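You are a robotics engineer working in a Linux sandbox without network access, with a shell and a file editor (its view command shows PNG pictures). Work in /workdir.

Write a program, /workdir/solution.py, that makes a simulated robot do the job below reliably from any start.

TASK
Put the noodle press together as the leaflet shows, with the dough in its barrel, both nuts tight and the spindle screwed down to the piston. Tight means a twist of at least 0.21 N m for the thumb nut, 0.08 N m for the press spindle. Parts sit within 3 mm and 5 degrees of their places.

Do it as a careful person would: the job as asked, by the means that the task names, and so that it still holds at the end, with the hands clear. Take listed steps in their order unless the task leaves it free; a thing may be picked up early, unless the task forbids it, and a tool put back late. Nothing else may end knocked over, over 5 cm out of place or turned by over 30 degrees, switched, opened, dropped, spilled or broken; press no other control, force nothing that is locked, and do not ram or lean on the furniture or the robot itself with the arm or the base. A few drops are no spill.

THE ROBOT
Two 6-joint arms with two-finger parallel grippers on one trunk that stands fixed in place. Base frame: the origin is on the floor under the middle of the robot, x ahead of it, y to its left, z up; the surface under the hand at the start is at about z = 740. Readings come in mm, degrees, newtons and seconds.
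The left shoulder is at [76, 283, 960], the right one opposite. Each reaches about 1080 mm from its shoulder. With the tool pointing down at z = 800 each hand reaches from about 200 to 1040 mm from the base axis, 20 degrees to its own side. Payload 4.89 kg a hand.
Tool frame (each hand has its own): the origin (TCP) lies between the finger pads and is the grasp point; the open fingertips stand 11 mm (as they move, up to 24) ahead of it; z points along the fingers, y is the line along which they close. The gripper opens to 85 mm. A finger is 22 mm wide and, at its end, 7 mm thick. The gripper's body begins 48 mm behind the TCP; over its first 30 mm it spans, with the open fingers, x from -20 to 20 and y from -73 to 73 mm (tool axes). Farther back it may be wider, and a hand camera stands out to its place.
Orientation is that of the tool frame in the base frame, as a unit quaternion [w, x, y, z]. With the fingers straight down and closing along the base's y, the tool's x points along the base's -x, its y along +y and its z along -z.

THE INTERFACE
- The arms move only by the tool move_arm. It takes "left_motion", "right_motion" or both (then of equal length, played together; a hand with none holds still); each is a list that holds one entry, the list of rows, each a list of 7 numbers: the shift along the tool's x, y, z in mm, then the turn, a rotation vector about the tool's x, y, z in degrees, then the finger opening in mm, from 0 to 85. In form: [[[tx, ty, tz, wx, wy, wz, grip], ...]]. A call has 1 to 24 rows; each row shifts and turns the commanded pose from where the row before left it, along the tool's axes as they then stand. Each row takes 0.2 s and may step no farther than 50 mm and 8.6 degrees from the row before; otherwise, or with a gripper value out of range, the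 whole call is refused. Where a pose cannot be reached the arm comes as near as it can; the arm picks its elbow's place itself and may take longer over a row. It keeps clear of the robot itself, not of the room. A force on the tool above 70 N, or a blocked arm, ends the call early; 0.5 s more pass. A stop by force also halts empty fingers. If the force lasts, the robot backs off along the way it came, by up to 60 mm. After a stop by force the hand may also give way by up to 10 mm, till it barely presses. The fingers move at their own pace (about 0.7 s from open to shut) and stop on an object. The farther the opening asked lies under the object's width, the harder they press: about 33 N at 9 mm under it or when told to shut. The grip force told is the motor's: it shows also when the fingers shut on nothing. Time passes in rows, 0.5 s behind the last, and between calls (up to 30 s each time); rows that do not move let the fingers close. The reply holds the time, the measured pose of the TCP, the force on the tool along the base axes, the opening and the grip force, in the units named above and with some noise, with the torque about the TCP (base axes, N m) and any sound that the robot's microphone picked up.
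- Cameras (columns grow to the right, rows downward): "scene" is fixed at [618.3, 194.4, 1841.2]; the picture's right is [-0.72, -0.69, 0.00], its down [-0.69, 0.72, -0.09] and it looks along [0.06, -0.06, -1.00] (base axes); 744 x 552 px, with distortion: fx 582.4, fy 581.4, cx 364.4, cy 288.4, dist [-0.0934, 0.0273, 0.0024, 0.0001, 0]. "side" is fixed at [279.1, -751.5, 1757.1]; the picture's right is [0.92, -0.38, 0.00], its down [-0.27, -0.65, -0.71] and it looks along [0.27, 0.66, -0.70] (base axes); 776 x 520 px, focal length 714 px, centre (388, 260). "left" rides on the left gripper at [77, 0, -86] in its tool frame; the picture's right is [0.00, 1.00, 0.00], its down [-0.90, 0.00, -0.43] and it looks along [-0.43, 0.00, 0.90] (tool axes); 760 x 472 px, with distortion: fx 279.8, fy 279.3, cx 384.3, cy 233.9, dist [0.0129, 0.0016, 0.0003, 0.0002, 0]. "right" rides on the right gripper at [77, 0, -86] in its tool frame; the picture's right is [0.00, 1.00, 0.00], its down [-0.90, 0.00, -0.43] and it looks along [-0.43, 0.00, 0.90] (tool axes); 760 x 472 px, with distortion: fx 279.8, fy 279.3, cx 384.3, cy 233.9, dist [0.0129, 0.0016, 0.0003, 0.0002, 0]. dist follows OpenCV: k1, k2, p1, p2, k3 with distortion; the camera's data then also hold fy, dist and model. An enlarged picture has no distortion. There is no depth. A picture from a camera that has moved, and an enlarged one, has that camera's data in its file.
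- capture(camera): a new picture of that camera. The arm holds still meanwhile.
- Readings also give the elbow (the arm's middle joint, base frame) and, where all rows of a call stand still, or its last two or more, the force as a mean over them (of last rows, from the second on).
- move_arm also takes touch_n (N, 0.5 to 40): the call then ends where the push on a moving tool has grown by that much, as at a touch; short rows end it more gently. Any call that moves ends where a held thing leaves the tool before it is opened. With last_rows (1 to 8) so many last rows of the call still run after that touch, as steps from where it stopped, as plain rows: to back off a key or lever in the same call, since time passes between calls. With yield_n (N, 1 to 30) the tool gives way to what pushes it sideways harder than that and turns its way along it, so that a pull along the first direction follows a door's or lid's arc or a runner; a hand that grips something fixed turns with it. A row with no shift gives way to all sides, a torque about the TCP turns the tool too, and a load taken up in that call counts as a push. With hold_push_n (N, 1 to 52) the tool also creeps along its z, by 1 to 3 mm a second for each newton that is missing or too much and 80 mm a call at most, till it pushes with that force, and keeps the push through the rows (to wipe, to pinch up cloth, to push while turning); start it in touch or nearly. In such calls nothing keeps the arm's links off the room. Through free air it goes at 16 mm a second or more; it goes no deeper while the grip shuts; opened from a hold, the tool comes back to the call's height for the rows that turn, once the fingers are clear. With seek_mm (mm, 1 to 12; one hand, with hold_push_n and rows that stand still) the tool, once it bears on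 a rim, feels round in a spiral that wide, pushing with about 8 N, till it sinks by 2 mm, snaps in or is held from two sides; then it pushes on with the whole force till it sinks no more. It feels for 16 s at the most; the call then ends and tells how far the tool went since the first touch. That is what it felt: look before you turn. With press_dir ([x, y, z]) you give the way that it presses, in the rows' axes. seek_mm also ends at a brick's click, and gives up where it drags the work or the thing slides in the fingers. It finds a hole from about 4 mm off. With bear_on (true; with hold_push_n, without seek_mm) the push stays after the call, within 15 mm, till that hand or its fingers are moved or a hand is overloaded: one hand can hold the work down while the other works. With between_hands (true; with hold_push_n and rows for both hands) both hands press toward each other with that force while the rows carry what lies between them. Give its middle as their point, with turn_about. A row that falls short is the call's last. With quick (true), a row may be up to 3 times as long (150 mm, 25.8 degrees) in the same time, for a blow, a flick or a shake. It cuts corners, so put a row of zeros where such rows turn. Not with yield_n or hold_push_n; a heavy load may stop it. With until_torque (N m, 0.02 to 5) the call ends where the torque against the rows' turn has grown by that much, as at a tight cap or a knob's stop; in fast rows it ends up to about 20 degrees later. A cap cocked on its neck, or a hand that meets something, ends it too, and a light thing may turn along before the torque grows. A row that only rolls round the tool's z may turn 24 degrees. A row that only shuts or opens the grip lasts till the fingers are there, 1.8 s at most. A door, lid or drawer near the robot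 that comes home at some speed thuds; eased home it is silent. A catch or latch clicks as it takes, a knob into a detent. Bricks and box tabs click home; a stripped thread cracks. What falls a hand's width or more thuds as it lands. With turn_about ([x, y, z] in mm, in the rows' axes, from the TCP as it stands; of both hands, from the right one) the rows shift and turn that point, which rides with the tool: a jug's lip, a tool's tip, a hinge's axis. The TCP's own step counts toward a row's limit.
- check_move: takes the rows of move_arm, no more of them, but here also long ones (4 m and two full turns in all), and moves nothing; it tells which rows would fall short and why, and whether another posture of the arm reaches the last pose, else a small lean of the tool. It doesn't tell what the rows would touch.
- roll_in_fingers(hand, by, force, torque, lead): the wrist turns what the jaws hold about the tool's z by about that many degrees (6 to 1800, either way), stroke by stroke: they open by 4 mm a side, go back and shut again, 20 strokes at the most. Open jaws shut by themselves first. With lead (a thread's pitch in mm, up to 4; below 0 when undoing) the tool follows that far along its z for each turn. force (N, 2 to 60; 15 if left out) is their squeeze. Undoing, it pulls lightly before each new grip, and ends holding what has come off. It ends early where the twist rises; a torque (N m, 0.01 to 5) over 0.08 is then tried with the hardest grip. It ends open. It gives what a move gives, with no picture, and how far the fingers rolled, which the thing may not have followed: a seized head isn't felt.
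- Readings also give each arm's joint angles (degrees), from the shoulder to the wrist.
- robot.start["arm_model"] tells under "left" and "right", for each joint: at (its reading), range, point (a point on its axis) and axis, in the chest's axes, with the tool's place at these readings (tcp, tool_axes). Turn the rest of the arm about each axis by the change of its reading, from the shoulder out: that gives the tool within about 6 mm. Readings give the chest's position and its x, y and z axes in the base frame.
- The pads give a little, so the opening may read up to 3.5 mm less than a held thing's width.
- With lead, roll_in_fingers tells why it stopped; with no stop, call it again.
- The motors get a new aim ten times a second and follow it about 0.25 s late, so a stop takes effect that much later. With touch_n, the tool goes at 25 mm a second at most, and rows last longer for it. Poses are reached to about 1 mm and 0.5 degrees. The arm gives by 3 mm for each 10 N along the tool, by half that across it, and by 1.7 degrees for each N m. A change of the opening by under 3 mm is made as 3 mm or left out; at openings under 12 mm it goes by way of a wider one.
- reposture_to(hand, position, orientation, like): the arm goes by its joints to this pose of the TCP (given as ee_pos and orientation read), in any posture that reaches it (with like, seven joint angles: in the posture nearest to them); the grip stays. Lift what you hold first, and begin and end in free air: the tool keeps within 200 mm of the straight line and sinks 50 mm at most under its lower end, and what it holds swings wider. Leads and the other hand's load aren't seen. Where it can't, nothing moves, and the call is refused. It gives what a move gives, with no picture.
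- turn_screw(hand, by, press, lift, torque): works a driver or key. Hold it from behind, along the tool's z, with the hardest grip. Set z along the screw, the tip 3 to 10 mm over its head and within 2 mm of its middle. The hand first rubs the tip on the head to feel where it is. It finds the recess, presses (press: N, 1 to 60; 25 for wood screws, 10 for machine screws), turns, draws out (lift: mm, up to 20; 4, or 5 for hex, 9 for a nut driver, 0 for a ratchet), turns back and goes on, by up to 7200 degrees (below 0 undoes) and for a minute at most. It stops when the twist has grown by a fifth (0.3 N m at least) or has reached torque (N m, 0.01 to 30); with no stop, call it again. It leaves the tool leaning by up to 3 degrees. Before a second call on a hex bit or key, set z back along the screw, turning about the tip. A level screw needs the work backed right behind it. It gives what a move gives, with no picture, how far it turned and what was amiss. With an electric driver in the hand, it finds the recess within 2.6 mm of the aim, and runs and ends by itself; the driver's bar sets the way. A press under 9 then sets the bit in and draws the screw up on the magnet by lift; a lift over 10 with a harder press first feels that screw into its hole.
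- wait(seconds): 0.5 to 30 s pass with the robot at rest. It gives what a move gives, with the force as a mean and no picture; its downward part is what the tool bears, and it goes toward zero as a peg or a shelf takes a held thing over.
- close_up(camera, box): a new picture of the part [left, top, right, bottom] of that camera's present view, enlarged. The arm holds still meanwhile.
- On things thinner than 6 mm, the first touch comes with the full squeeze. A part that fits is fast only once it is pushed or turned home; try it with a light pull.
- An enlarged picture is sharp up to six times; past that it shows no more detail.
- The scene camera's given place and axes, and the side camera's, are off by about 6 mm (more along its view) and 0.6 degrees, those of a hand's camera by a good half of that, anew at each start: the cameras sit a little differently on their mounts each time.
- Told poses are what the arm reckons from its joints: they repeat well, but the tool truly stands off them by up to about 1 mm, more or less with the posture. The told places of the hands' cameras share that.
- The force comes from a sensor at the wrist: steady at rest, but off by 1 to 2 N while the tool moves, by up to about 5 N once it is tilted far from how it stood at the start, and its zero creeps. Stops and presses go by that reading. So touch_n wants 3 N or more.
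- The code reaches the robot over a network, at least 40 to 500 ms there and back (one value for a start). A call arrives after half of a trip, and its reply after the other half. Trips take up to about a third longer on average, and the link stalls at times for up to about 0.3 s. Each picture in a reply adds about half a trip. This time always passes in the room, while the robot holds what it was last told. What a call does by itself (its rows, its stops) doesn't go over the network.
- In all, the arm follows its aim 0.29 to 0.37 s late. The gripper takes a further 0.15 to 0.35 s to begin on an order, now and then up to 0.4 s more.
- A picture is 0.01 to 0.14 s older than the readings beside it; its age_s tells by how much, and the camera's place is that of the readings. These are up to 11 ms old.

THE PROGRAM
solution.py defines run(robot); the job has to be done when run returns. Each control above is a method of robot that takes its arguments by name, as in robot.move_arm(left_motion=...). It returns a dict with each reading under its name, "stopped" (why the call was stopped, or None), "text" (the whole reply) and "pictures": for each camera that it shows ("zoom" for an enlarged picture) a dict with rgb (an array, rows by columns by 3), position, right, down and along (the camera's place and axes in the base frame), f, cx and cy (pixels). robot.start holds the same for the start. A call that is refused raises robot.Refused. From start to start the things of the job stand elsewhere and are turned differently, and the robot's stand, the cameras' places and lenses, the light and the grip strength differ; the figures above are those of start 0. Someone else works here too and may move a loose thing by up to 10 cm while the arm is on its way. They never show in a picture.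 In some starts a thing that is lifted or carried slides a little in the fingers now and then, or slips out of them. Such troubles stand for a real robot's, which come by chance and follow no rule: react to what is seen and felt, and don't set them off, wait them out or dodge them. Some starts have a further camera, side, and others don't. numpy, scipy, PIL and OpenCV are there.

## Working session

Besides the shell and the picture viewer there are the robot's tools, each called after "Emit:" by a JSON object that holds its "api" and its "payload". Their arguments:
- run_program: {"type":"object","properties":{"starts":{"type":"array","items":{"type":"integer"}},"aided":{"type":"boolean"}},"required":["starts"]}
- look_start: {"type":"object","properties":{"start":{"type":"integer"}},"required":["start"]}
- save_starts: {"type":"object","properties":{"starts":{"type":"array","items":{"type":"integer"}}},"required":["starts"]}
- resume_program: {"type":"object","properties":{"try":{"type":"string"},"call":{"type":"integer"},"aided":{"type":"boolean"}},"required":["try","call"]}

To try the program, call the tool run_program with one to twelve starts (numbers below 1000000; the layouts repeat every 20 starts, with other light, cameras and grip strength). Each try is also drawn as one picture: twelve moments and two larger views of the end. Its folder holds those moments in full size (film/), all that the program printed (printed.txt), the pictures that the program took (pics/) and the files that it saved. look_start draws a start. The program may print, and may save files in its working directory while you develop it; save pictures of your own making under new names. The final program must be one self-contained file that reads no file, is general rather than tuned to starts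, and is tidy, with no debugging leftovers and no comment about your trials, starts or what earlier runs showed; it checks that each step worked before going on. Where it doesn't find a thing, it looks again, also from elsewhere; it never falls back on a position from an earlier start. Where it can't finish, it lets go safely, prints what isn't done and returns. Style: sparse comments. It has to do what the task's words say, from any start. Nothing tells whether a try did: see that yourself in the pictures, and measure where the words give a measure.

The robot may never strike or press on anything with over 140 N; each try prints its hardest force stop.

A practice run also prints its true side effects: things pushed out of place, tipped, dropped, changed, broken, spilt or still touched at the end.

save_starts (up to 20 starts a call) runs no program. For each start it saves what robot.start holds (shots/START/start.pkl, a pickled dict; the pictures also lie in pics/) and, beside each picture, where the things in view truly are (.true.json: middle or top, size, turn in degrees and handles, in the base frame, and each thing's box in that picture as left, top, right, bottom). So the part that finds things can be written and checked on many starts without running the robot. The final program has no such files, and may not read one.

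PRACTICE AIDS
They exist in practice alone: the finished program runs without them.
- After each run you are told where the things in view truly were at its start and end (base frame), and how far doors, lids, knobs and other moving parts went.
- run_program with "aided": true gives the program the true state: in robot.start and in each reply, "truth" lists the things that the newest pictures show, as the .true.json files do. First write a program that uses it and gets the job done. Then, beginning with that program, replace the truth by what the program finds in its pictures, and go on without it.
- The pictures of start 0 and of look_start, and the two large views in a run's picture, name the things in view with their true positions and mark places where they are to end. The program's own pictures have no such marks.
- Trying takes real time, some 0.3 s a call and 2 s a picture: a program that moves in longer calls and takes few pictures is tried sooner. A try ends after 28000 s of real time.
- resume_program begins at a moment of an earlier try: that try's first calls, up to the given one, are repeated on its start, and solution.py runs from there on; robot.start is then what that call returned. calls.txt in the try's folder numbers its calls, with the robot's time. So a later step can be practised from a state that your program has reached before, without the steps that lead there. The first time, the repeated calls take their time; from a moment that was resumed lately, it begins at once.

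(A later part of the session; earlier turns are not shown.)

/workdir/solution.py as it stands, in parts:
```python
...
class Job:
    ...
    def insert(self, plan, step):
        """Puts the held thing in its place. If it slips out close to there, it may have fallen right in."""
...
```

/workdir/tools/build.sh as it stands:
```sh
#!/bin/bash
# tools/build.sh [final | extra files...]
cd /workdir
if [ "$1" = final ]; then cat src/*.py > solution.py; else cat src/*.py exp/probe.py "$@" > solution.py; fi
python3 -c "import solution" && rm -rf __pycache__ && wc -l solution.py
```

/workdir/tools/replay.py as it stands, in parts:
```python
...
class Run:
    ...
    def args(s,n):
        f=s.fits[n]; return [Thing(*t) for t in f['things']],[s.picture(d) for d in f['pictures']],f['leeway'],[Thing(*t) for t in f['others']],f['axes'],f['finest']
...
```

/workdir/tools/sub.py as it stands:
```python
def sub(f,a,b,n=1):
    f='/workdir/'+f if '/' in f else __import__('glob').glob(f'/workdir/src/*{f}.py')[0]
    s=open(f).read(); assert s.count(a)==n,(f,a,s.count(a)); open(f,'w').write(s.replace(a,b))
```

```bash
cd /workdir; cat src/40_vision.py; cat src/*.py > /tmp/final.py; python3 - <<'E'
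import ast,re,collections
s=open('/tmp/final.py').read(); t=ast.parse(s)
words=collections.Counter(re.findall(r'[A-Za-z_]\w*',s))
names=set()
for n in ast.walk(t):
    if isinstance(n,(ast.FunctionDef,ast.ClassDef)): names.add(n.name)
    elif isinstance(n,ast.Name) and isinstance(n.ctx,ast.Store): names.add(n.id)
    elif isinstance(n,ast.Attribute) and isinstance(n.ctx,ast.Store): names.add(n.attr)
    elif isinstance(n,ast.alias): names.add(n.asname or n.name)
    elif isinstance(n,ast.arg): names.add(n.arg)
print('once:',[n for n in names if words[n]==1])
for f in ast.walk(t):
    if isinstance(f,ast.FunctionDef):
        st={n.id for n in ast.walk(f) if isinstance(n,ast.Name) and isinstance(n.ctx,ast.Store)}|{a.arg for a in f.args.args}
        ld={n.id for n in ast.walk(f) if isinstance(n,ast.Name) and isinstance(n.ctx,ast.Load)}
        u=st-ld-{'_','self'}
        if u: print('unused in',f.name,u)
print('long:',[(i+1,len(l)) for i,l in enumerate(s.split('\n')) if len(l)>120])
E
```

```text
# ---------------------------------------------------------------- pictures

def smooth(image, sigma):
    if sigma < 4:
        return cv2.GaussianBlur(image, (0, 0), sigma)
    return cv2.pyrUp(smooth(cv2.pyrDown(image), 0.47 * sigma), dstsize=image.shape[1::-1])


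def sample(image, uv):
    return cv2.remap(image, uv.astype(np.float32), None, cv2.INTER_LINEAR)


def tones(rgb):
    """Redness, blueness and brightness, all as logarithms."""
    log = np.log(smooth(rgb.astype(np.float32), 1.2) + 6)
    return cv2.transform(log, np.array([[1, -1, 0], [0, -1, 1], [1 / 3, 1 / 3, 1 / 3]]))


def commonest(samples):
    tone = np.median(samples, axis=0)
    for reach in (0.2, 0.1, 0.06):
        miss = norm(samples[:, :2] - tone[:2], axis=1)
        tone = np.median(samples[miss <= max(reach, miss.min())], axis=0)
    return tone


# Redness and blueness against the table with their tolerances, and whether the paint is bright or dark.
PAINT_TONES = {"table": (0, 0, 0.09, 0.09, 0), "red": (1.0, -0.23, 0.45, 0.25, 0), "brass": (0.45, -1.15, 0.3, 0.5, 0),
               "wood": (0.39, -0.49, 0.1, 0.12, 0), "green": (-0.12, -0.41, 0.15, 0.17, 0),
               "dough": (0.27, -0.39, 0.1, 0.1, 1), "light": (0.19, -0.2, 0.11, 0.11, 1),
               "black": (0.16, -0.15, 0.1, 0.1, -1), "steel": (0.17, -0.17, 0.12, 0.12, 1)}


def likeness(tone, paint):
    red, blue, red_range, blue_range, bright = PAINT_TONES[paint]
    miss = ((tone[..., 0] - red) / red_range) ** 2 + ((tone[..., 1] - blue) / blue_range) ** 2
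    return np.clip(1 + 2.2 * bright * (tone[..., 2] - 0.15), 0, 1) / (1 + miss ** 3)


def edge_field(rgb):
    """Thin edges as vectors at twice the angle of their normal, longer for clearer ones."""
    image = np.sqrt(smooth(rgb.astype(np.float32), 1.1) + 6) * 100
    dx, dy = cv2.Sobel(image, -1, 1, 0), cv2.Sobel(image, -1, 0, 1)
    field = np.dstack([(dx * dx - dy * dy).sum(2), 2 * (dx * dy).sum(2)])
    strength = np.hypot(field[..., 0], field[..., 1])
    faint = 10 * np.percentile(strength[strength > 0][::7], 40) + 80 ** 2
    thin = cv2.Canny(dx.astype(np.int16), dy.astype(np.int16), 10, 10, L2gradient=True) > 0
    return field * (thin / (strength + np.float32(faint)))[..., None]


class View:
    """A pinhole camera. One that rides on a hand knows the tool's pose and opening, for the fingers hide things."""

    def __init__(self, pose, lens, size, gripper=None):
        self.pose, self.lens, self.size, self.gripper = pose, lens, np.array(size), gripper

    def project(self, X):
        local = apply(inv(self.pose), X) @ self.lens.T
        return local[..., :2] / np.maximum(local[..., 2:], 1)

    def scale(self, point):
        return self.lens[0, 0] / max(apply(inv(self.pose), point)[2], 30)

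    def shows(self, X, others=()):
        uv, eye = self.project(X), self.pose[:3, 3]
        shown = (uv > 2).all(1) & (uv < self.size - 3).all(1)
        if self.gripper:
            tool, opening = self.gripper
            local, ray = apply(inv(tool), X)[:, None], unit((eye - X) @ tool[:3, :3])[:, None]
            for mirror in ([1, 1, 1], [1, -1, 1]):
                first, last = box_span(*(c[:-1] for c in gripper_boxes(opening)), local * mirror, ray * mirror)
                shown &= (last < first).all(1)
        for other in others:
            back = inv(other.pose)
            shown[shown] = ~other.shape.hides(apply(back, X[shown]), apply(back, eye))
        return shown

    def template(self, things, step, others=()):
        """The edges and the skin of these things that should be in sight."""
        eye, edges, skins = self.pose[:3, 3], [], []
        for thing in things:
            near, rest = apply(inv(thing.pose), eye), [t for t in (*things, *others) if t is not thing]
            outline, skin = (moved(thing.pose, rows)
                             for rows in (thing.shape.outline(near, step), thing.shape.face(near, 90)))
            # Steel that mirrors the table has no colour of its own.
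            ray = unit(eye - skin[:, :3])
            skyward = 2 * (ray * skin[:, 3:6]).sum(1) * skin[:, 5] > ray[:, 2]
            skin = skin[skyward | (skin[:, 6] != PAINTS.index("steel"))]
            edges.append(outline[self.shows(outline[:, :3], rest)])
            skins.append(skin[self.shows(skin[:, :3], rest)])
        return np.vstack(edges).astype(np.float32), np.vstack(skins).astype(np.float32)


class Picture(View):
    def __init__(self, rgb, pose, lens, gripper=None):
        super().__init__(pose, lens, rgb.shape[1::-1], gripper)
        self.rgb, self.tones, self.table_tone = rgb, tones(rgb), None
        self.layers, self.explained, self.backdrop = {}, {}, np.empty((0, 3))

    def layer(self, name, blur=0.0):
        """The edge field or the likeness to a paint, blurred by about so many pixels. The last few are kept."""
        blur = blur and 2 ** (round(2 * np.log2(max(blur, 1.0))) / 2)
        if (name, blur) in self.layers:
            image = self.layers.pop((name, blur))
        elif not blur:
            image = edge_field(self.rgb) if name == "edges" else likeness(self.tones - self.table_tone, name)
        else:
            image = smooth(self.layer(name), blur)
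            if name == "edges":
                image /= np.maximum(np.hypot(image[..., :1], image[..., 1:]), 0.4 / blur)
        self.layers = dict([*self.layers.items(), ((name, blur), image)][-14:])
        return image

    def cover(self, points, radius):
        mask, points = np.zeros(self.rgb.shape[:2], np.uint8), points[self.shows(points)]
        if len(points):
            u, v = self.project(points).round().astype(int).T
            mask[v, u] = 1
            mask = cv2.dilate(mask, np.ones([2 * int(radius * self.scale(points.mean(0))) + 1] * 2))
        return mask

    def discount(self, things):
        """Keeps the paint of known things, and of the backdrop, from counting for another one."""
        self.explained = dict.fromkeys(PAINTS, self.cover(self.backdrop, 9))
        for thing in things:
            mask, paints = self.cover(thing.points, 2.5), {solid.paint for solid in thing.shape.solids}
            for paint in paints | ({"light", "steel"} if paints & {"light", "steel"} else set()):
                self.explained[paint] = mask | self.explained[paint]

    def rate(self, template, poses, blur):
        """How well edges and paints agree when the template is seen at these poses; blur is in mm."""
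        edges, skin = template
        if len(edges) < 8:
            return np.zeros((2, len(poses)))
        blur *= self.lens[0, 0] / max(apply(poses[0], edges[:, :3].mean(0))[2], 30)
        poses = (self.lens @ poses[:, :3]).astype(np.float32)

        def seen(rows):
            X = poses[..., :3] @ rows[:, :3].T + poses[..., 3:]
            return (X[:, :2] / np.maximum(X[:, 2:], 1)).transpose(0, 2, 1)

        uv, along = seen(edges), poses[..., :3] @ edges[:, 3:6].T
        tx, ty = along[:, 0] - uv[..., 0] * along[:, 2], along[:, 1] - uv[..., 1] * along[:, 2]
        field, length = sample(self.layer("edges", blur), uv), np.sqrt(tx * tx + ty * ty + 1e-9)
        outline = ((field[..., 0] * (ty * ty - tx * tx) - field[..., 1] * 2 * tx * ty) / length).sum(1) / length.sum(1)
        colour = outline.copy()
        for index in set(skin[:, 6]):
            paint, uv = PAINTS[int(index)], seen(skin[skin[:, 6] == index])
            fresh = 1 - 0.9 * sample(self.explained[paint], uv) if paint in self.explained else 1
            colour += (sample(self.layer(paint, blur), uv) * fresh).sum(1)
        return np.array([outline, colour / (len(skin) + 1)])


def developed(reply):
    shot, = reply["pictures"].values()
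    lens = np.array([[shot["f"], 0, shot["cx"]], [0, shot.get("fy", shot["f"]), shot["cy"]], [0, 0, 1]])
    rgb = np.asarray(shot["rgb"], np.uint8)
    if shot.get("dist") is not None:
        rgb = cv2.undistort(rgb, lens, np.array(shot["dist"], float))
    pose = shift(*shot["position"])
    pose[:3, :3] = Rotation.from_matrix(np.array([shot["right"], shot["down"], shot["along"]]).T).as_matrix()
    return Picture(rgb, pose, lens)


# ---------------------------------------------------------------- fitting shapes to pictures

def nudges(steps):
    T = np.tile(np.eye(4), (len(steps), 1, 1))
    T[:, :3, :3] = Rotation.from_rotvec(steps[:, 3:], degrees=True).as_matrix()
    T[:, :3, 3] = steps[:, :3]
    return T


def climb(stage, size, coarsest, finest, rounds=4, crowd=160):
    """Maximises by sampling, from coarse to fine. stage(x, blur) gives the function to raise near x."""
    x, scatter = np.zeros(size), np.eye(size)
    weights = np.log(crowd // 10 + 0.5) - np.log(np.arange(crowd // 10) + 1)
    weights /= weights.sum()
    for blur in np.geomspace(coarsest, finest, int(np.log2(coarsest / finest) + 2)):
        worth = stage(x, blur)
        for _ in range(rounds):
            steps = DICE.standard_normal((crowd, size)) @ np.linalg.cholesky(scatter).T
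            best = steps[np.argsort(0.003 * ((x + steps) ** 2).sum(1) - worth(x + steps))[:len(weights)]]
            x = x + weights @ best
            scatter = 0.35 * scatter + 0.65 * (best.T * weights) @ best
    return x


Fit = namedtuple("Fit", "score pose worst")


def fittest(fits):
    return max(fits, key=lambda found: found.score)


def fit(things, pictures, leeway, others=(), axes=np.eye(4), finest=0.25):
    """Moves the things as one to agree with the pictures, and gives the pose of the first.

    leeway tells how far they may be off along and about the axes.
    """
    pivot, leeway, size = at(axes, things[0].middle), np.array(leeway, float), things[0].shape.radius
    free = np.diag(leeway)[leeway > 0]

    def moves(x):
        return pivot @ nudges(x @ free) @ inv(pivot)

    def judge(x, blur):
        move = moves(x[None])[0]
        ghosts = [Thing(thing.kind, move @ thing.pose) for thing in things]
        templates = [p.template(ghosts, round(max(size / 25, blur, 1)), others) for p in pictures]
        shares = np.array([len(edges) + 1e-6 for edges, _ in templates])
        return shares / shares.sum(), lambda x: np.array(
            [p.rate(t, inv(p.pose) @ moves(x) @ inv(move), blur) for p, t in zip(pictures, templates)])

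    def stage(x, blur):
        shares, rate = judge(x, blur)
        return lambda x: np.einsum("p,k,pkn->n", shares, [1, min(blur / 2, 1)], rate(x))

    coarsest = max(leeway[:3].max() / 2, np.radians(leeway[3:].max()) * size * 0.3, 2 * finest)
    x = climb(stage, len(free), coarsest, finest, rounds=len(free))
    shares, rate = judge(x, 0.6)
    scores = np.sqrt(rate(x[None])[..., 0].clip(0).prod(1))
    return Fit(shares @ scores, moves(x[None])[0] @ things[0].pose, scores[shares > 0.4 * shares.max()].min())


def refit(thing, pictures, leeway, others, axes=np.eye(4)):
    rough = fit([thing], pictures, leeway, others, axes, finest=0.6)
    return fit([Thing(thing.kind, rough.pose)], pictures, np.minimum(leeway, 1), others, axes)


def separation(thing, others):
    """The gap to the nearest of the others, below zero where they overlap."""
    return min((a.shape.distance(apply(inv(a.pose), b.points[::3])).min()
                for other in others if norm(other.middle - thing.middle) < thing.shape.radius + other.shape.radius
                for a, b in ((thing, other), (other, thing))), default=FAR)


def resting(kind, attitude, spot):
    """The pose in that attitude with the middle over the spot and the lowest point at its height."""
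    T = at(attitude, 0) @ shift(*-SHAPES[kind].middle)
    return shift(*spot) @ shift(z=-apply(T, SHAPES[kind].points)[:, 2].min()) @ T


def guesses(kind, attitude, picture, spots, step):
    """Batches of poses near the spots with a rough rating for each."""
    shape, scale = SHAPES[kind], picture.scale(np.median(spots, axis=0))
    spots = np.unique(np.c_[np.round(spots[:, :2] / step) * step, spots[:, 2]], axis=0)
    uv = picture.project(spots + Thing(kind, resting(kind, attitude, np.zeros(3))).middle)
    u, v = uv.clip(0, picture.size - 1).astype(int).T
    for paint in {solid.paint for solid in shape.solids}:
        fresh = picture.layer(paint) * (1 - picture.explained[paint])
        uv[cv2.blur(fresh, [int(2 * min(shape.radius, 28) * scale) + 1] * 2)[v, u] > 0.06, 0] = np.nan
    spots = spots[np.isnan(uv[:, 0])]
    cells = np.unique((spots[:, :2] * 5 * scale / picture.lens[0, 0]).round(), axis=0, return_inverse=True)[1]
    period = SPIN.get(kind, 0) if abs(attitude[2, 2]) > 0.999 else 360
    for cell, yaw in itertools.product(set(cells), spread(0, period, np.degrees(1.6 * step / shape.radius))):
        near = spots[cells == cell]
        ghost = Thing(kind, resting(kind, turn(z=yaw) @ attitude, near.mean(0)))
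        moves = nudges(np.c_[near - near.mean(0), 0 * near])
        template = picture.template([ghost], 1.5 * step)
        yield moves @ ghost.pose, picture.rate(template, inv(picture.pose) @ moves, step / 2).clip(0).prod(0)


def sightings(kind, attitudes, picture, spots, others, count=4):
    """The best fits of a kind of thing that rests near one of the spots, on the table or on the others."""
    shape = SHAPES[kind]
    step = round(max(4, min(shape.radius / 11, np.median(shape.high - shape.low) / 3)))
    leeway = np.array([step / 2, step / 2, 0, 0, 0, 5])
    picture.discount(others)
    batches = [batch for attitude in attitudes if len(spots)
               for batch in guesses(kind, attitude, picture, spots, step)]
    fits = []
    if batches:
        poses, ratings = map(np.concatenate, zip(*batches))
        middles, least = poses[:, :3, :3] @ shape.middle + poses[:, :3, 3], max(0.02, 0.4 * ratings.max())
        axis = poses[:, :3, 2]
        while len(fits) < count and ratings.max() > least:
            k = ratings.argmax()
            ratings[(norm(middles - middles[k], axis=1) < max(15, shape.radius / 3)) & (axis @ axis[k] > 0.8)] = 0
            ghost, rise = Thing(kind, fit([Thing(kind, poses[k])], [picture], leeway, finest=1.0).pose), 0
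            while rise < 220 and separation(ghost, others) < -2:
                ghost.place(shift(*2 * unit(picture.pose[:3, 3] - ghost.middle)) @ ghost.pose)
                rise += 2
            found = fit([ghost], [picture], leeway / 2, others, finest=0.6)
            trust = (1 if rise < 22 else 0.85) * picture.shows(ghost.points[::9]).mean()
            fits.append(found._replace(score=found.score * trust))
    picture.explained = {}
    return sorted(fits, key=lambda found: -found.score)
once: []
long: []
```

```bash
cd /workdir; python3 - <<'E'
import sys; sys.path.insert(0,'tools')
from sub import sub
sub('job','''        except Setback as setback:
            print(f"The hands stay''','''        except (Setback, ValueError) as setback:
            print(f"The hands stay''')
E
tools/build.sh final; cp solution.py old/final_v1.py; df -h /workdir | tail -1
```

```text
1952 solution.py
/dev/vda        252G  9.1G   73G  12% /
```

Emit:
{"api": "run_program", "payload": {"starts": [300,301,302,303,304,305,306,307,308,309,310,311]}}

```text
start 300: the program did not end by itself; ended at 13 s after 19 calls; force stops 0; side effects: none; picture: runs/035_start300/film.png
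truly, at the start (base frame, mm): steel dish middle [797.0, 94.0, 755.0], turned 168.0 degrees; column middle [746.0, 455.0, 847.0], turned -100.0 degrees; spacer tube middle [848.0, -122.0, 787.0], turned -63.0 degrees; column middle [737.0, 401.0, 847.0], turned -100.0 degrees; spacer tube middle [632.0, -126.0, 787.0], turned -78.0 degrees; cradle plate middle [509.0, 416.0, 760.0], turned -119.0 degrees; bridge bar middle [683.0, 539.0, 751.0], turned 7.0 degrees; brass die middle [713.0, -89.0, 750.0], turned -158.0 degrees; barrel middle [488.0, -30.0, 771.0], turned 128.0 degrees; dough roll middle [654.0, -276.0, 769.0], turned -123.0 degrees; piston middle [794.0, -41.0, 758.0], turned 38.0 degrees; thumb nut middle [590.0, -70.0, 748.0], turned -113.0 degrees; thumb nut middle [485.0, -211.0, 748.0], turned 57.0 degrees; press spindle middle [813.0, 272.0, 754.0], turned -172.0 degrees; plate rest middle [546.0, 395.0, 748.0], turned -119.0 degrees; saucer middle [654.0, -276.0, 746.0], turned -123.0 degrees
truly, at the end (base frame, mm): steel dish middle [797.0, 94.0, 755.0], turned 168.0 degrees; column middle [746.0, 455.0, 847.0], turned -100.0 degrees; spacer tube middle [848.0, -122.0, 787.0], turned -63.0 degrees; column middle [737.0, 401.0, 847.0], turned -100.0 degrees; spacer tube middle [632.0, -126.0, 787.0], turned -78.0 degrees; cradle plate middle [509.0, 416.0, 760.0], turned -119.0 degrees; bridge bar middle [683.0, 539.0, 751.0], turned 7.0 degrees; brass die middle [713.0, -89.0, 750.0], turned -158.0 degrees; barrel middle [488.0, -30.0, 771.0], turned 128.0 degrees; dough roll middle [654.0, -276.0, 769.0], turned -123.0 degrees; piston middle [794.0, -41.0, 758.0], turned 38.0 degrees; thumb nut middle [590.0, -70.0, 748.0], turned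 -113.0 degrees; thumb nut middle [485.0, -211.0, 748.0], turned 57.0 degrees; press spindle middle [813.0, 272.0, 754.0], turned -172.0 degrees

start 301: the program ran to its end; ended at 1264 s after 687 calls; force stops 0; side effects: none; picture: runs/035_start301/film.png
truly, at the start (base frame, mm): steel dish middle [517.0, 16.0, 755.0], turned -146.0 degrees; column middle [822.0, 494.0, 847.0], turned -91.0 degrees; spacer tube middle [812.0, -100.0, 787.0], turned -51.0 degrees; column middle [821.0, 439.0, 847.0], turned -91.0 degrees; spacer tube middle [856.0, -147.0, 787.0], turned -109.0 degrees; cradle plate middle [640.0, 462.0, 760.0], turned -93.0 degrees; bridge bar middle [453.0, 436.0, 751.0], turned -74.0 degrees; brass die middle [536.0, 184.0, 750.0], turned -140.0 degrees; barrel middle [718.0, -2.0, 771.0], turned -88.0 degrees; dough roll middle [631.0, -204.0, 769.0], turned -78.0 degrees; piston middle [631.0, -55.0, 758.0], turned -70.0 degrees; thumb nut middle [501.0, -243.0, 748.0], turned -20.0 degrees; thumb nut middle [658.0, -325.0, 748.0], turned 149.0 degrees; press spindle middle [797.0, 184.0, 754.0], turned -85.0 degrees; press foot middle [660.0, 160.0, 759.0], turned -90.0 degrees; plate rest middle [683.0, 460.0, 748.0], turned -93.0 degrees
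truly, at the end (base frame, mm): steel dish middle [660.0, 160.0, 769.0], turned -117.0 degrees; column middle [660.0, 94.0, 853.0], turned -92.0 degrees; spacer tube middle [660.0, 94.0, 875.0], turned -113.0 degrees; column middle [660.0, 226.0, 853.0], turned -92.0 degrees; spacer tube middle [660.0, 226.0, 875.0], turned -157.0 degrees; cradle plate middle [661.0, 160.0, 824.0], turned -90.0 degrees; bridge bar middle [660.0, 160.0, 933.0], turned -90.0 degrees; brass die middle [660.0, 160.0, 830.0], turned -172.0 degrees; barrel middle [659.0, 160.0, 863.0], turned -120.0 degrees; dough roll middle [660.0, 161.0, 857.0], turned -5.0 degrees; piston middle [660.0, 160.0, 900.0], turned -21.0 degrees; thumb nut middle [660.0, 226.0, 942.0], turned -141.0 degrees; thumb nut middle [660.0, 94.0, 942.0], turned 40.0 degrees; press spindle middle [660.0, 160.0, 964.0], turned -92.0 degrees
piston: it slipped out of the fingers
The noodle press is put together.

start 302: the program ran to its end; ended at 1344 s after 685 calls; force stops 0; side effects: none; picture: runs/035_start302/film.png
truly, at the start (base frame, mm): steel dish middle [567.0, -116.0, 755.0], turned -160.0 degrees; column middle [790.0, 450.0, 847.0], turned -90.0 degrees; spacer tube middle [663.0, -80.0, 787.0], turned -87.0 degrees; column middle [790.0, 395.0, 847.0], turned -90.0 degrees; spacer tube middle [827.0, -228.0, 787.0], turned -118.0 degrees; cradle plate middle [541.0, 331.0, 760.0], turned -94.0 degrees; bridge bar middle [817.0, 175.0, 751.0], turned 88.0 degrees; brass die middle [825.0, -78.0, 750.0], turned 170.0 degrees; barrel middle [553.0, 148.0, 771.0], turned -88.0 degrees; dough roll middle [621.0, -258.0, 769.0], turned -120.0 degrees; piston middle [746.0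, -161.0, 758.0], turned 91.0 degrees; thumb nut middle [736.0, -32.0, 748.0], turned 144.0 degrees; thumb nut middle [522.0, -262.0, 748.0], turned -91.0 degrees; press spindle middle [655.0, 519.0, 754.0], turned 119.0 degrees; plate rest middle [584.0, 328.0, 748.0], turned -94.0 degrees; saucer middle [621.0, -258.0, 746.0], turned -120.0 degrees
truly, at the end (base frame, mm): steel dish middle [709.0, 110.0, 769.0], turned -117.0 degrees; column middle [710.0, 44.0, 853.0], turned -92.0 degrees; spacer tube middle [710.0, 44.0, 875.0], turned -118.0 degrees; column middle [710.0, 176.0, 853.0], turned -92.0 degrees; spacer tube middle [710.0, 176.0, 875.0], turned -60.0 degrees; cradle plate middle [710.0, 110.0, 824.0], turned -90.0 degrees; bridge bar middle [710.0, 110.0, 933.0], turned 90.0 degrees; brass die middle [710.0, 111.0, 830.0], turned -144.0 degrees; barrel middle [710.0, 110.0, 863.0], turned -59.0 degrees; dough roll middle [711.0, 111.0, 857.0], turned -41.0 degrees; piston middle [710.0, 110.0, 900.0], turned 31.0 degrees; thumb nut middle [710.0, 176.0, 942.0], turned 149.0 degrees; thumb nut middle [710.0, 44.0, 942.0], turned 157.0 degrees; press spindle middle [710.0, 110.0, 964.0], turned -179.0 degrees
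The noodle press is put together.

start 303: the program ran to its end; ended at 1457 s after 685 calls; force stops 0; side effects: none; picture: runs/035_start303/film.png
truly, at the start (base frame, mm): steel dish middle [736.0, -51.0, 755.0], turned -77.0 degrees; column middle [767.0, 462.0, 847.0], turned -90.0 degrees; spacer tube middle [624.0, -124.0, 787.0], turned -93.0 degrees; column middle [767.0, 407.0, 847.0], turned -90.0 degrees; spacer tube middle [817.0, -150.0, 787.0], turned -99.0 degrees; cradle plate middle [491.0, 424.0, 760.0], turned -88.0 degrees; bridge bar middle [584.0, 428.0, 767.0], turned -88.0 degrees; brass die middle [892.0, -175.0, 750.0], turned -93.0 degrees; barrel middle [479.0, -176.0, 771.0], turned -101.0 degrees; dough roll middle [634.0, -232.0, 769.0], turned -61.0 degrees; piston middle [788.0, 100.0, 758.0], turned -136.0 degrees; thumb nut middle [624.0, 18.0, 748.0], turned 179.0 degrees; thumb nut middle [748.0, -199.0, 748.0], turned 88.0 degrees; press spindle middle [647.0, 594.0, 754.0], turned -108.0 degrees; saucer middle [634.0, -232.0, 746.0], turned -61.0 degrees; press foot middle [660.0, 160.0, 759.0], turned -90.0 degrees
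truly, at the end (base frame, mm): steel dish middle [659.0, 160.0, 769.0], turned -36.0 degrees; column middle [660.0, 94.0, 853.0], turned -92.0 degrees; spacer tube middle [660.0, 94.0, 875.0], turned -41.0 degrees; column middle [660.0, 226.0, 853.0], turned -91.0 degrees; spacer tube middle [660.0, 226.0, 875.0], turned -175.0 degrees; cradle plate middle [660.0, 160.0, 824.0], turned -90.0 degrees; bridge bar middle [660.0, 160.0, 933.0], turned -90.0 degrees; brass die middle [659.0, 161.0, 830.0], turned -142.0 degrees; barrel middle [660.0, 160.0, 863.0], turned -147.0 degrees; dough roll middle [660.0, 161.0, 857.0], turned 15.0 degrees; piston middle [659.0, 160.0, 900.0], turned -92.0 degrees; thumb nut middle [660.0, 226.0, 942.0], turned 148.0 degrees; thumb nut middle [660.0, 94.0, 942.0], turned -10.0 degrees; press spindle middle [660.0, 160.0, 964.0], turned 60.0 degrees
The noodle press is put together.

start 304: the program ran to its end; ended at 1408 s after 643 calls; force stops 0; side effects: none; picture: runs/035_start304/film.png
truly, at the start (base frame, mm): steel dish middle [380.0, -340.0, 755.0], turned -6.0 degrees; column middle [669.0, 443.0, 847.0], turned -104.0 degrees; spacer tube middle [646.0, -210.0, 787.0], turned -101.0 degrees; column middle [655.0, 390.0, 847.0], turned -104.0 degrees; spacer tube middle [691.0, -316.0, 787.0], turned -50.0 degrees; cradle plate middle [423.0, 260.0, 760.0], turned -61.0 degrees; bridge bar middle [504.0, 306.0, 767.0], turned -61.0 degrees; brass die middle [373.0, -39.0, 750.0], turned 26.0 degrees; barrel middle [513.0, -142.0, 771.0], turned -52.0 degrees; dough roll middle [530.0, -334.0, 769.0], turned -94.0 degrees; piston middle [535.0, -224.0, 758.0], turned 5.0 degrees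; thumb nut middle [660.0, -42.0, 748.0], turned -45.0 degrees; thumb nut middle [436.0, -243.0, 748.0], turned 103.0 degrees; press spindle middle [699.0, 179.0, 754.0], turned 89.0 degrees; saucer middle [530.0, -334.0, 746.0], turned -94.0 degrees; press foot middle [560.0, 60.0, 759.0], turned -90.0 degrees
truly, at the end (base frame, mm): steel dish middle [560.0, 60.0, 769.0], turned 65.0 degrees; column middle [560.0, -6.0, 853.0], turned -92.0 degrees; spacer tube middle [560.0, -7.0, 875.0], turned -161.0 degrees; column middle [560.0, 126.0, 853.0], turned -92.0 degrees; spacer tube middle [560.0, 126.0, 875.0], turned 39.0 degrees; cradle plate middle [560.0, 60.0, 824.0], turned -91.0 degrees; bridge bar middle [560.0, 60.0, 933.0], turned -91.0 degrees; brass die middle [560.0, 60.0, 830.0], turned -19.0 degrees; barrel middle [560.0, 60.0, 863.0], turned -96.0 degrees; dough roll middle [560.0, 61.0, 857.0], turned -15.0 degrees; piston middle [560.0, 60.0, 900.0], turned -56.0 degrees; thumb nut middle [560.0, 126.0, 942.0], turned 7.0 degrees; thumb nut middle [560.0, -6.0, 942.0], turned 8.0 degrees; press spindle middle [560.0, 60.0, 964.0], turned 90.0 degrees; plate rest middle [461.0, 281.0, 748.0], turned -61.0 degrees; saucer middle [530.0, -334.0, 746.0], turned -94.0 degrees
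The noodle press is put together.

start 305: the program did not end by itself; ended at 14 s after 19 calls; force stops 0; side effects: none; picture: runs/035_start305/film.png
truly, at the start (base frame, mm): steel dish middle [412.0, 69.0, 755.0], turned -6.0 degrees; column middle [602.0, 472.0, 847.0], turned -87.0 degrees; spacer tube middle [694.0, -190.0, 787.0], turned -72.0 degrees; column middle [605.0, 417.0, 847.0], turned -87.0 degrees; spacer tube middle [761.0, -257.0, 787.0], turned -70.0 degrees; cradle plate middle [410.0, 341.0, 760.0], turned -75.0 degrees; bridge bar middle [500.0, 365.0, 767.0], turned -75.0 degrees; brass die middle [381.0, -76.0, 750.0], turned -66.0 degrees; barrel middle [666.0, -134.0, 771.0], turned -95.0 degrees; dough roll middle [492.0, -235.0, 769.0], turned -94.0 degrees; piston middle [398.0, -200.0, 758.0], turned -89.0 degrees; thumb nut middle [578.0, -30.0, 748.0], turned -104.0 degrees; thumb nut middle [775.0, -154.0, 748.0], turned 47.0 degrees; press spindle middle [681.0, 174.0, 754.0], turned 145.0 degrees; column holder middle [605.0, 402.0, 759.0], turned -87.0 degrees; plate rest middle [452.0, 352.0, 748.0], turned -75.0 degrees
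truly, at the end (base frame, mm): steel dish middle [412.0, 69.0, 755.0], turned -6.0 degrees; column middle [602.0, 472.0, 847.0], turned -87.0 degrees; spacer tube middle [694.0, -190.0, 787.0], turned -72.0 degrees; column middle [605.0, 417.0, 847.0], turned -87.0 degrees; spacer tube middle [761.0, -257.0, 787.0], turned -70.0 degrees; cradle plate middle [410.0, 341.0, 760.0], turned -75.0 degrees; bridge bar middle [500.0, 365.0, 767.0], turned -75.0 degrees; brass die middle [381.0, -76.0, 750.0], turned -66.0 degrees; barrel middle [666.0, -134.0, 771.0], turned -95.0 degrees; dough roll middle [492.0, -235.0, 769.0], turned -94.0 degrees; piston middle [398.0, -200.0, 758.0], turned -89.0 degrees; thumb nut middle [578.0, -30.0, 748.0], turned -104.0 degrees; thumb nut middle [775.0, -154.0, 748.0], turned 47.0 degrees; press spindle middle [681.0, 174.0, 754.0], turned 145.0 degrees; plate rest middle [452.0, 352.0, 748.0], turned -75.0 degrees; saucer middle [492.0, -235.0, 746.0], turned -94.0 degrees

start 306: the program ran to its end; ended at 1552 s after 716 calls; force stops 0; side effects: none; picture: runs/035_start306/film.png
truly, at the start (base frame, mm): steel dish middle [572.0, -72.0, 755.0], turned 62.0 degrees; column middle [828.0, 412.0, 847.0], turned -89.0 degrees; spacer tube middle [801.0, -165.0, 787.0], turned -123.0 degrees; column middle [829.0, 357.0, 847.0], turned -89.0 degrees; spacer tube middle [878.0, -316.0, 787.0], turned -69.0 degrees; cradle plate middle [567.0, 307.0, 760.0], turned -63.0 degrees; bridge bar middle [630.0, 400.0, 766.0], turned 93.0 degrees; brass die middle [831.0, 50.0, 750.0], turned 18.0 degrees; barrel middle [726.0, -89.0, 771.0], turned -4.0 degrees; dough roll middle [696.0, -210.0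, 769.0], turned -106.0 degrees; piston middle [580.0, 161.0, 758.0], turned -142.0 degrees; thumb nut middle [525.0, -228.0, 748.0], turned -22.0 degrees; thumb nut middle [789.0, -245.0, 748.0], turned 117.0 degrees; press spindle middle [913.0, 379.0, 754.0], turned 104.0 degrees; saucer middle [696.0, -210.0, 746.0], turned -106.0 degrees; plate rest middle [605.0, 327.0, 748.0], turned -63.0 degrees
truly, at the end (base frame, mm): steel dish middle [709.0, 59.0, 769.0], turned 91.0 degrees; column middle [710.0, -6.0, 853.0], turned -2.0 degrees; spacer tube middle [710.0, -6.0, 875.0], turned -79.0 degrees; column middle [710.0, 126.0, 853.0], turned -92.0 degrees; spacer tube middle [710.0, 126.0, 875.0], turned -112.0 degrees; cradle plate middle [710.0, 60.0, 824.0], turned -90.0 degrees; bridge bar middle [710.0, 60.0, 933.0], turned 89.0 degrees; brass die middle [710.0, 60.0, 830.0], turned -12.0 degrees; barrel middle [710.0, 60.0, 863.0], turned -8.0 degrees; dough roll middle [710.0, 61.0, 857.0], turned -57.0 degrees; piston middle [710.0, 60.0, 900.0], turned -100.0 degrees; thumb nut middle [710.0, -6.0, 942.0], turned 29.0 degrees; thumb nut middle [710.0, 126.0, 942.0], turned 9.0 degrees; press spindle middle [710.0, 60.0, 964.0], turned 179.0 degrees
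die: it slipped out of the fingers
The noodle press is put together.

start 307: the program ran to its end; ended at 1403 s after 688 calls; force stops 0; side effects: none; picture: runs/035_start307/film.png
truly, at the start (base frame, mm): steel dish middle [499.0, 179.0, 755.0], turned 114.0 degrees; column middle [728.0, 471.0, 847.0], turned -77.0 degrees; spacer tube middle [823.0, -110.0, 787.0], turned -69.0 degrees; column middle [740.0, 417.0, 847.0], turned -77.0 degrees; spacer tube middle [741.0, -183.0, 787.0], turned -90.0 degrees; cradle plate middle [521.0, 460.0, 760.0], turned -92.0 degrees; bridge bar middle [592.0, 553.0, 761.0], turned -98.0 degrees; brass die middle [603.0, 2.0, 750.0], turned 15.0 degrees; barrel middle [539.0, -239.0, 771.0], turned 37.0 degrees; dough roll middle [646.0, -213.0, 769.0], turned -86.0 degrees; piston middle [560.0, -163.0, 758.0], turned 153.0 degrees; thumb nut middle [708.0, -78.0, 748.0], turned 47.0 degrees; thumb nut middle [680.0, -334.0, 748.0], turned -23.0 degrees; press spindle middle [765.0, 607.0, 754.0], turned -50.0 degrees; saucer middle [646.0, -213.0, 746.0], turned -86.0 degrees; plate rest middle [564.0, 458.0, 748.0], turned -92.0 degrees
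truly, at the end (base frame, mm): steel dish middle [660.0, 160.0, 769.0], turned 145.0 degrees; column middle [660.0, 94.0, 853.0], turned -2.0 degrees; spacer tube middle [659.0, 94.0, 875.0], turned -129.0 degrees; column middle [660.0, 226.0, 853.0], turned -92.0 degrees; spacer tube middle [661.0, 226.0, 875.0], turned -159.0 degrees; cradle plate middle [661.0, 160.0, 824.0], turned -90.0 degrees; bridge bar middle [660.0, 160.0, 933.0], turned -90.0 degrees; brass die middle [660.0, 161.0, 830.0], turned 48.0 degrees; barrel middle [660.0, 161.0, 863.0], turned -22.0 degrees; dough roll middle [661.0, 160.0, 857.0], turned -11.0 degrees; piston middle [660.0, 161.0, 900.0], turned 75.0 degrees; thumb nut middle [660.0, 226.0, 942.0], turned -50.0 degrees; thumb nut middle [660.0, 94.0, 942.0], turned 43.0 degrees; press spindle middle [660.0, 160.0, 964.0], turned 59.0 degrees
The noodle press is put together.

start 308: the program ran to its end; ended at 1958 s after 731 calls; force stops 0; side effects: none; picture: runs/035_start308/film.png
truly, at the start (base frame, mm): steel dish middle [549.0, 181.0, 755.0], turned 65.0 degrees; column middle [753.0, 494.0, 847.0], turned -87.0 degrees; spacer tube middle [901.0, -121.0, 787.0], turned -113.0 degrees; column middle [756.0, 439.0, 847.0], turned -87.0 degrees; spacer tube middle [863.0, -168.0, 787.0], turned -99.0 degrees; cradle plate middle [566.0, 439.0, 760.0], turned -81.0 degrees; bridge bar middle [815.0, 594.0, 751.0], turned 13.0 degrees; brass die middle [717.0, -79.0, 750.0], turned 32.0 degrees; barrel middle [835.0, 52.0, 771.0], turned -39.0 degrees; dough roll middle [704.0, -186.0, 769.0], turned -68.0 degrees; piston middle [575.0, 61.0, 758.0], turned -51.0 degrees; thumb nut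 middle [534.0, -207.0, 748.0], turned -103.0 degrees; thumb nut middle [680.0, 3.0, 748.0], turned 85.0 degrees; press spindle middle [877.0, 305.0, 754.0], turned -22.0 degrees; plate rest middle [609.0, 445.0, 748.0], turned -81.0 degrees; saucer middle [704.0, -186.0, 746.0], turned -68.0 degrees
truly, at the end (base frame, mm): steel dish middle [710.0, 160.0, 769.0], turned 88.0 degrees; column middle [710.0, 94.0, 853.0], turned -90.0 degrees; spacer tube middle [901.0, -121.0, 787.0], turned -113.0 degrees; column middle [710.0, 226.0, 853.0], turned -90.0 degrees; spacer tube middle [863.0, -168.0, 787.0], turned -99.0 degrees; cradle plate middle [709.0, 160.0, 824.0], turned -90.0 degrees; bridge bar middle [815.0, 594.0, 751.0], turned 13.0 degrees; brass die middle [709.0, 160.0, 830.0], turned 62.0 degrees; barrel middle [927.0, 154.0, 763.0], turned -167.0 degrees; dough roll middle [704.0, -186.0, 769.0], turned -68.0 degrees; piston middle [575.0, 61.0, 758.0], turned -51.0 degrees; thumb nut middle [534.0, -207.0, 748.0], turned -103.0 degrees; thumb nut middle [680.0, 3.0, 748.0], turned 85.0 degrees; press spindle middle [877.0, 305.0, 754.0], turned -22.0 degrees
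barrel: it slipped out of the fingers
barrel: it is nowhere to be seen
barrel: the barrel is not where it was
barrel: it is nowhere to be seen
barrel: it is nowhere to be seen
barrel: it is nowhere to be seen
barrel: it is nowhere to be seen
barrel: it is nowhere to be seen
barrel: it is nowhere to be seen
barrel: it is nowhere to be seen
barrel: it is nowhere to be seen
barrel: it is nowhere to be seen
Not done: barrel, dough, piston, tube, tube, bar, nut, nut, spindle

start 309: the program ran to its end; ended at 1246 s after 696 calls; force stops 0; side effects: none; picture: runs/035_start309/film.png
truly, at the start (base frame, mm): steel dish middle [566.0, -33.0, 755.0], turned 28.0 degrees; column middle [857.0, 357.0, 847.0], turned -86.0 degrees; spacer tube middle [751.0, -304.0, 787.0], turned -52.0 degrees; column middle [861.0, 302.0, 847.0], turned -86.0 degrees; spacer tube middle [950.0, -354.0, 787.0], turned -65.0 degrees; cradle plate middle [656.0, 291.0, 760.0], turned -101.0 degrees; bridge bar middle [790.0, 242.0, 756.0], turned -101.0 degrees; brass die middle [901.0, -106.0, 750.0], turned 104.0 degrees; barrel middle [602.0, 105.0, 771.0], turned 136.0 degrees; dough roll middle [728.0, -411.0, 769.0], turned -86.0 degrees; piston middle [610.0, -206.0, 758.0], turned 36.0 degrees; thumb nut middle [627.0, -309.0, 748.0], turned 90.0 degrees; thumb nut middle [602.0, -425.0, 748.0], turned 132.0 degrees; press spindle middle [939.0, 359.0, 754.0], turned 77.0 degrees; plate rest middle [698.0, 283.0, 748.0], turned -101.0 degrees; saucer middle [728.0, -411.0, 746.0], turned -86.0 degrees
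truly, at the end (base frame, mm): steel dish middle [760.0, 10.0, 769.0], turned -17.0 degrees; column middle [760.0, -56.0, 853.0], turned -92.0 degrees; spacer tube middle [760.0, -55.0, 875.0], turned 8.0 degrees; column middle [760.0, 76.0, 853.0], turned -92.0 degrees; spacer tube middle [760.0, 77.0, 875.0], turned -107.0 degrees; cradle plate middle [760.0, 11.0, 824.0], turned -90.0 degrees; bridge bar middle [760.0, 10.0, 933.0], turned 90.0 degrees; brass die middle [761.0, 11.0, 830.0], turned 149.0 degrees; barrel middle [760.0, 11.0, 863.0], turned 106.0 degrees; dough roll middle [760.0, 12.0, 857.0], turned -14.0 degrees; piston middle [760.0, 11.0, 900.0], turned 98.0 degrees; thumb nut middle [760.0, 76.0, 942.0], turned -6.0 degrees; thumb nut middle [760.0, -56.0, 942.0], turned -161.0 degrees; press spindle middle [760.0, 10.0, 964.0], turned 136.0 degrees
The noodle press is put together.

start 310: the program ran to its end; ended at 1251 s after 660 calls; force stops 0; side effects: none; picture: runs/035_start310/film.png
truly, at the start (base frame, mm): steel dish middle [610.0, -375.0, 755.0], turned -111.0 degrees; column middle [830.0, 386.0, 847.0], turned -91.0 degrees; spacer tube middle [803.0, -252.0, 787.0], turned -72.0 degrees; column middle [829.0, 331.0, 847.0], turned -91.0 degrees; spacer tube middle [855.0, -315.0, 787.0], turned -58.0 degrees; cradle plate middle [579.0, 238.0, 760.0], turned -116.0 degrees; bridge bar middle [704.0, 244.0, 765.0], turned 76.0 degrees; brass die middle [588.0, -193.0, 750.0], turned 80.0 degrees; barrel middle [807.0, -190.0, 771.0], turned -156.0 degrees; dough roll middle [737.0, -334.0, 769.0], turned -80.0 degrees; piston middle [610.0, -15.0, 758.0], turned 36.0 degrees; thumb nut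 middle [661.0, -104.0, 748.0], turned -168.0 degrees; thumb nut middle [868.0, -373.0, 748.0], turned -20.0 degrees; press spindle middle [890.0, 242.0, 754.0], turned 100.0 degrees; saucer middle [737.0, -334.0, 746.0], turned -80.0 degrees; plate rest middle [618.0, 219.0, 748.0], turned -116.0 degrees
truly, at the end (base frame, mm): steel dish middle [760.0, 10.0, 769.0], turned -39.0 degrees; column middle [760.0, -56.0, 853.0], turned -92.0 degrees; spacer tube middle [760.0, -56.0, 875.0], turned -132.0 degrees; column middle [760.0, 76.0, 853.0], turned -91.0 degrees; spacer tube middle [760.0, 76.0, 875.0], turned -102.0 degrees; cradle plate middle [760.0, 10.0, 824.0], turned -90.0 degrees; bridge bar middle [760.0, 10.0, 933.0], turned 90.0 degrees; brass die middle [760.0, 10.0, 830.0], turned 20.0 degrees; barrel middle [760.0, 10.0, 863.0], turned -172.0 degrees; dough roll middle [761.0, 11.0, 857.0], turned -10.0 degrees; piston middle [761.0, 10.0, 900.0], turned 78.0 degrees; thumb nut middle [760.0, 76.0, 942.0], turned 115.0 degrees; thumb nut middle [760.0, -56.0, 942.0], turned 31.0 degrees; press spindle middle [760.0, 10.0, 964.0], turned 165.0 degrees
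die: the die is not where it was
The noodle press is put together.

start 311: the program ran to its end; ended at 1424 s after 659 calls; force stops 0; side effects: none; picture: runs/035_start311/film.png
truly, at the start (base frame, mm): steel dish middle [551.0, 138.0, 755.0], turned 65.0 degrees; column middle [813.0, 486.0, 847.0], turned -105.0 degrees; spacer tube middle [861.0, -203.0, 787.0], turned -109.0 degrees; column middle [798.0, 433.0, 847.0], turned -105.0 degrees; spacer tube middle [855.0, -126.0, 787.0], turned -68.0 degrees; cradle plate middle [516.0, 301.0, 760.0], turned -91.0 degrees; bridge bar middle [609.0, 299.0, 767.0], turned -91.0 degrees; brass die middle [541.0, -356.0, 750.0], turned 103.0 degrees; barrel middle [837.0, 127.0, 771.0], turned 156.0 degrees; dough roll middle [622.0, -198.0, 769.0], turned -72.0 degrees; piston middle [732.0, -207.0, 758.0], turned -49.0 degrees; thumb nut middle [812.0, -39.0, 748.0], turned 63.0 degrees; thumb nut middle [719.0, -320.0, 748.0], turned 33.0 degrees; press spindle middle [835.0, 302.0, 754.0], turned 51.0 degrees; saucer middle [622.0, -198.0, 746.0], turned -72.0 degrees; plate rest middle [559.0, 300.0, 748.0], turned -91.0 degrees
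truly, at the end (base frame, mm): steel dish middle [710.0, 110.0, 769.0], turned 97.0 degrees; column middle [710.0, 44.0, 853.0], turned -92.0 degrees; spacer tube middle [711.0, 176.0, 875.0], turned -37.0 degrees; column middle [710.0, 176.0, 853.0], turned -92.0 degrees; spacer tube middle [710.0, 44.0, 875.0], turned -112.0 degrees; cradle plate middle [710.0, 111.0, 824.0], turned -90.0 degrees; bridge bar middle [710.0, 110.0, 933.0], turned -90.0 degrees; brass die middle [710.0, 110.0, 830.0], turned 44.0 degrees; barrel middle [710.0, 110.0, 863.0], turned -173.0 degrees; dough roll middle [711.0, 110.0, 857.0], turned -135.0 degrees; piston middle [710.0, 111.0, 900.0], turned 11.0 degrees; thumb nut middle [710.0, 176.0, 942.0], turned -23.0 degrees; thumb nut middle [710.0, 44.0, 942.0], turned -77.0 degrees; press spindle middle [710.0, 110.0, 964.0], turned -178.0 degrees
The noodle press is put together.
```

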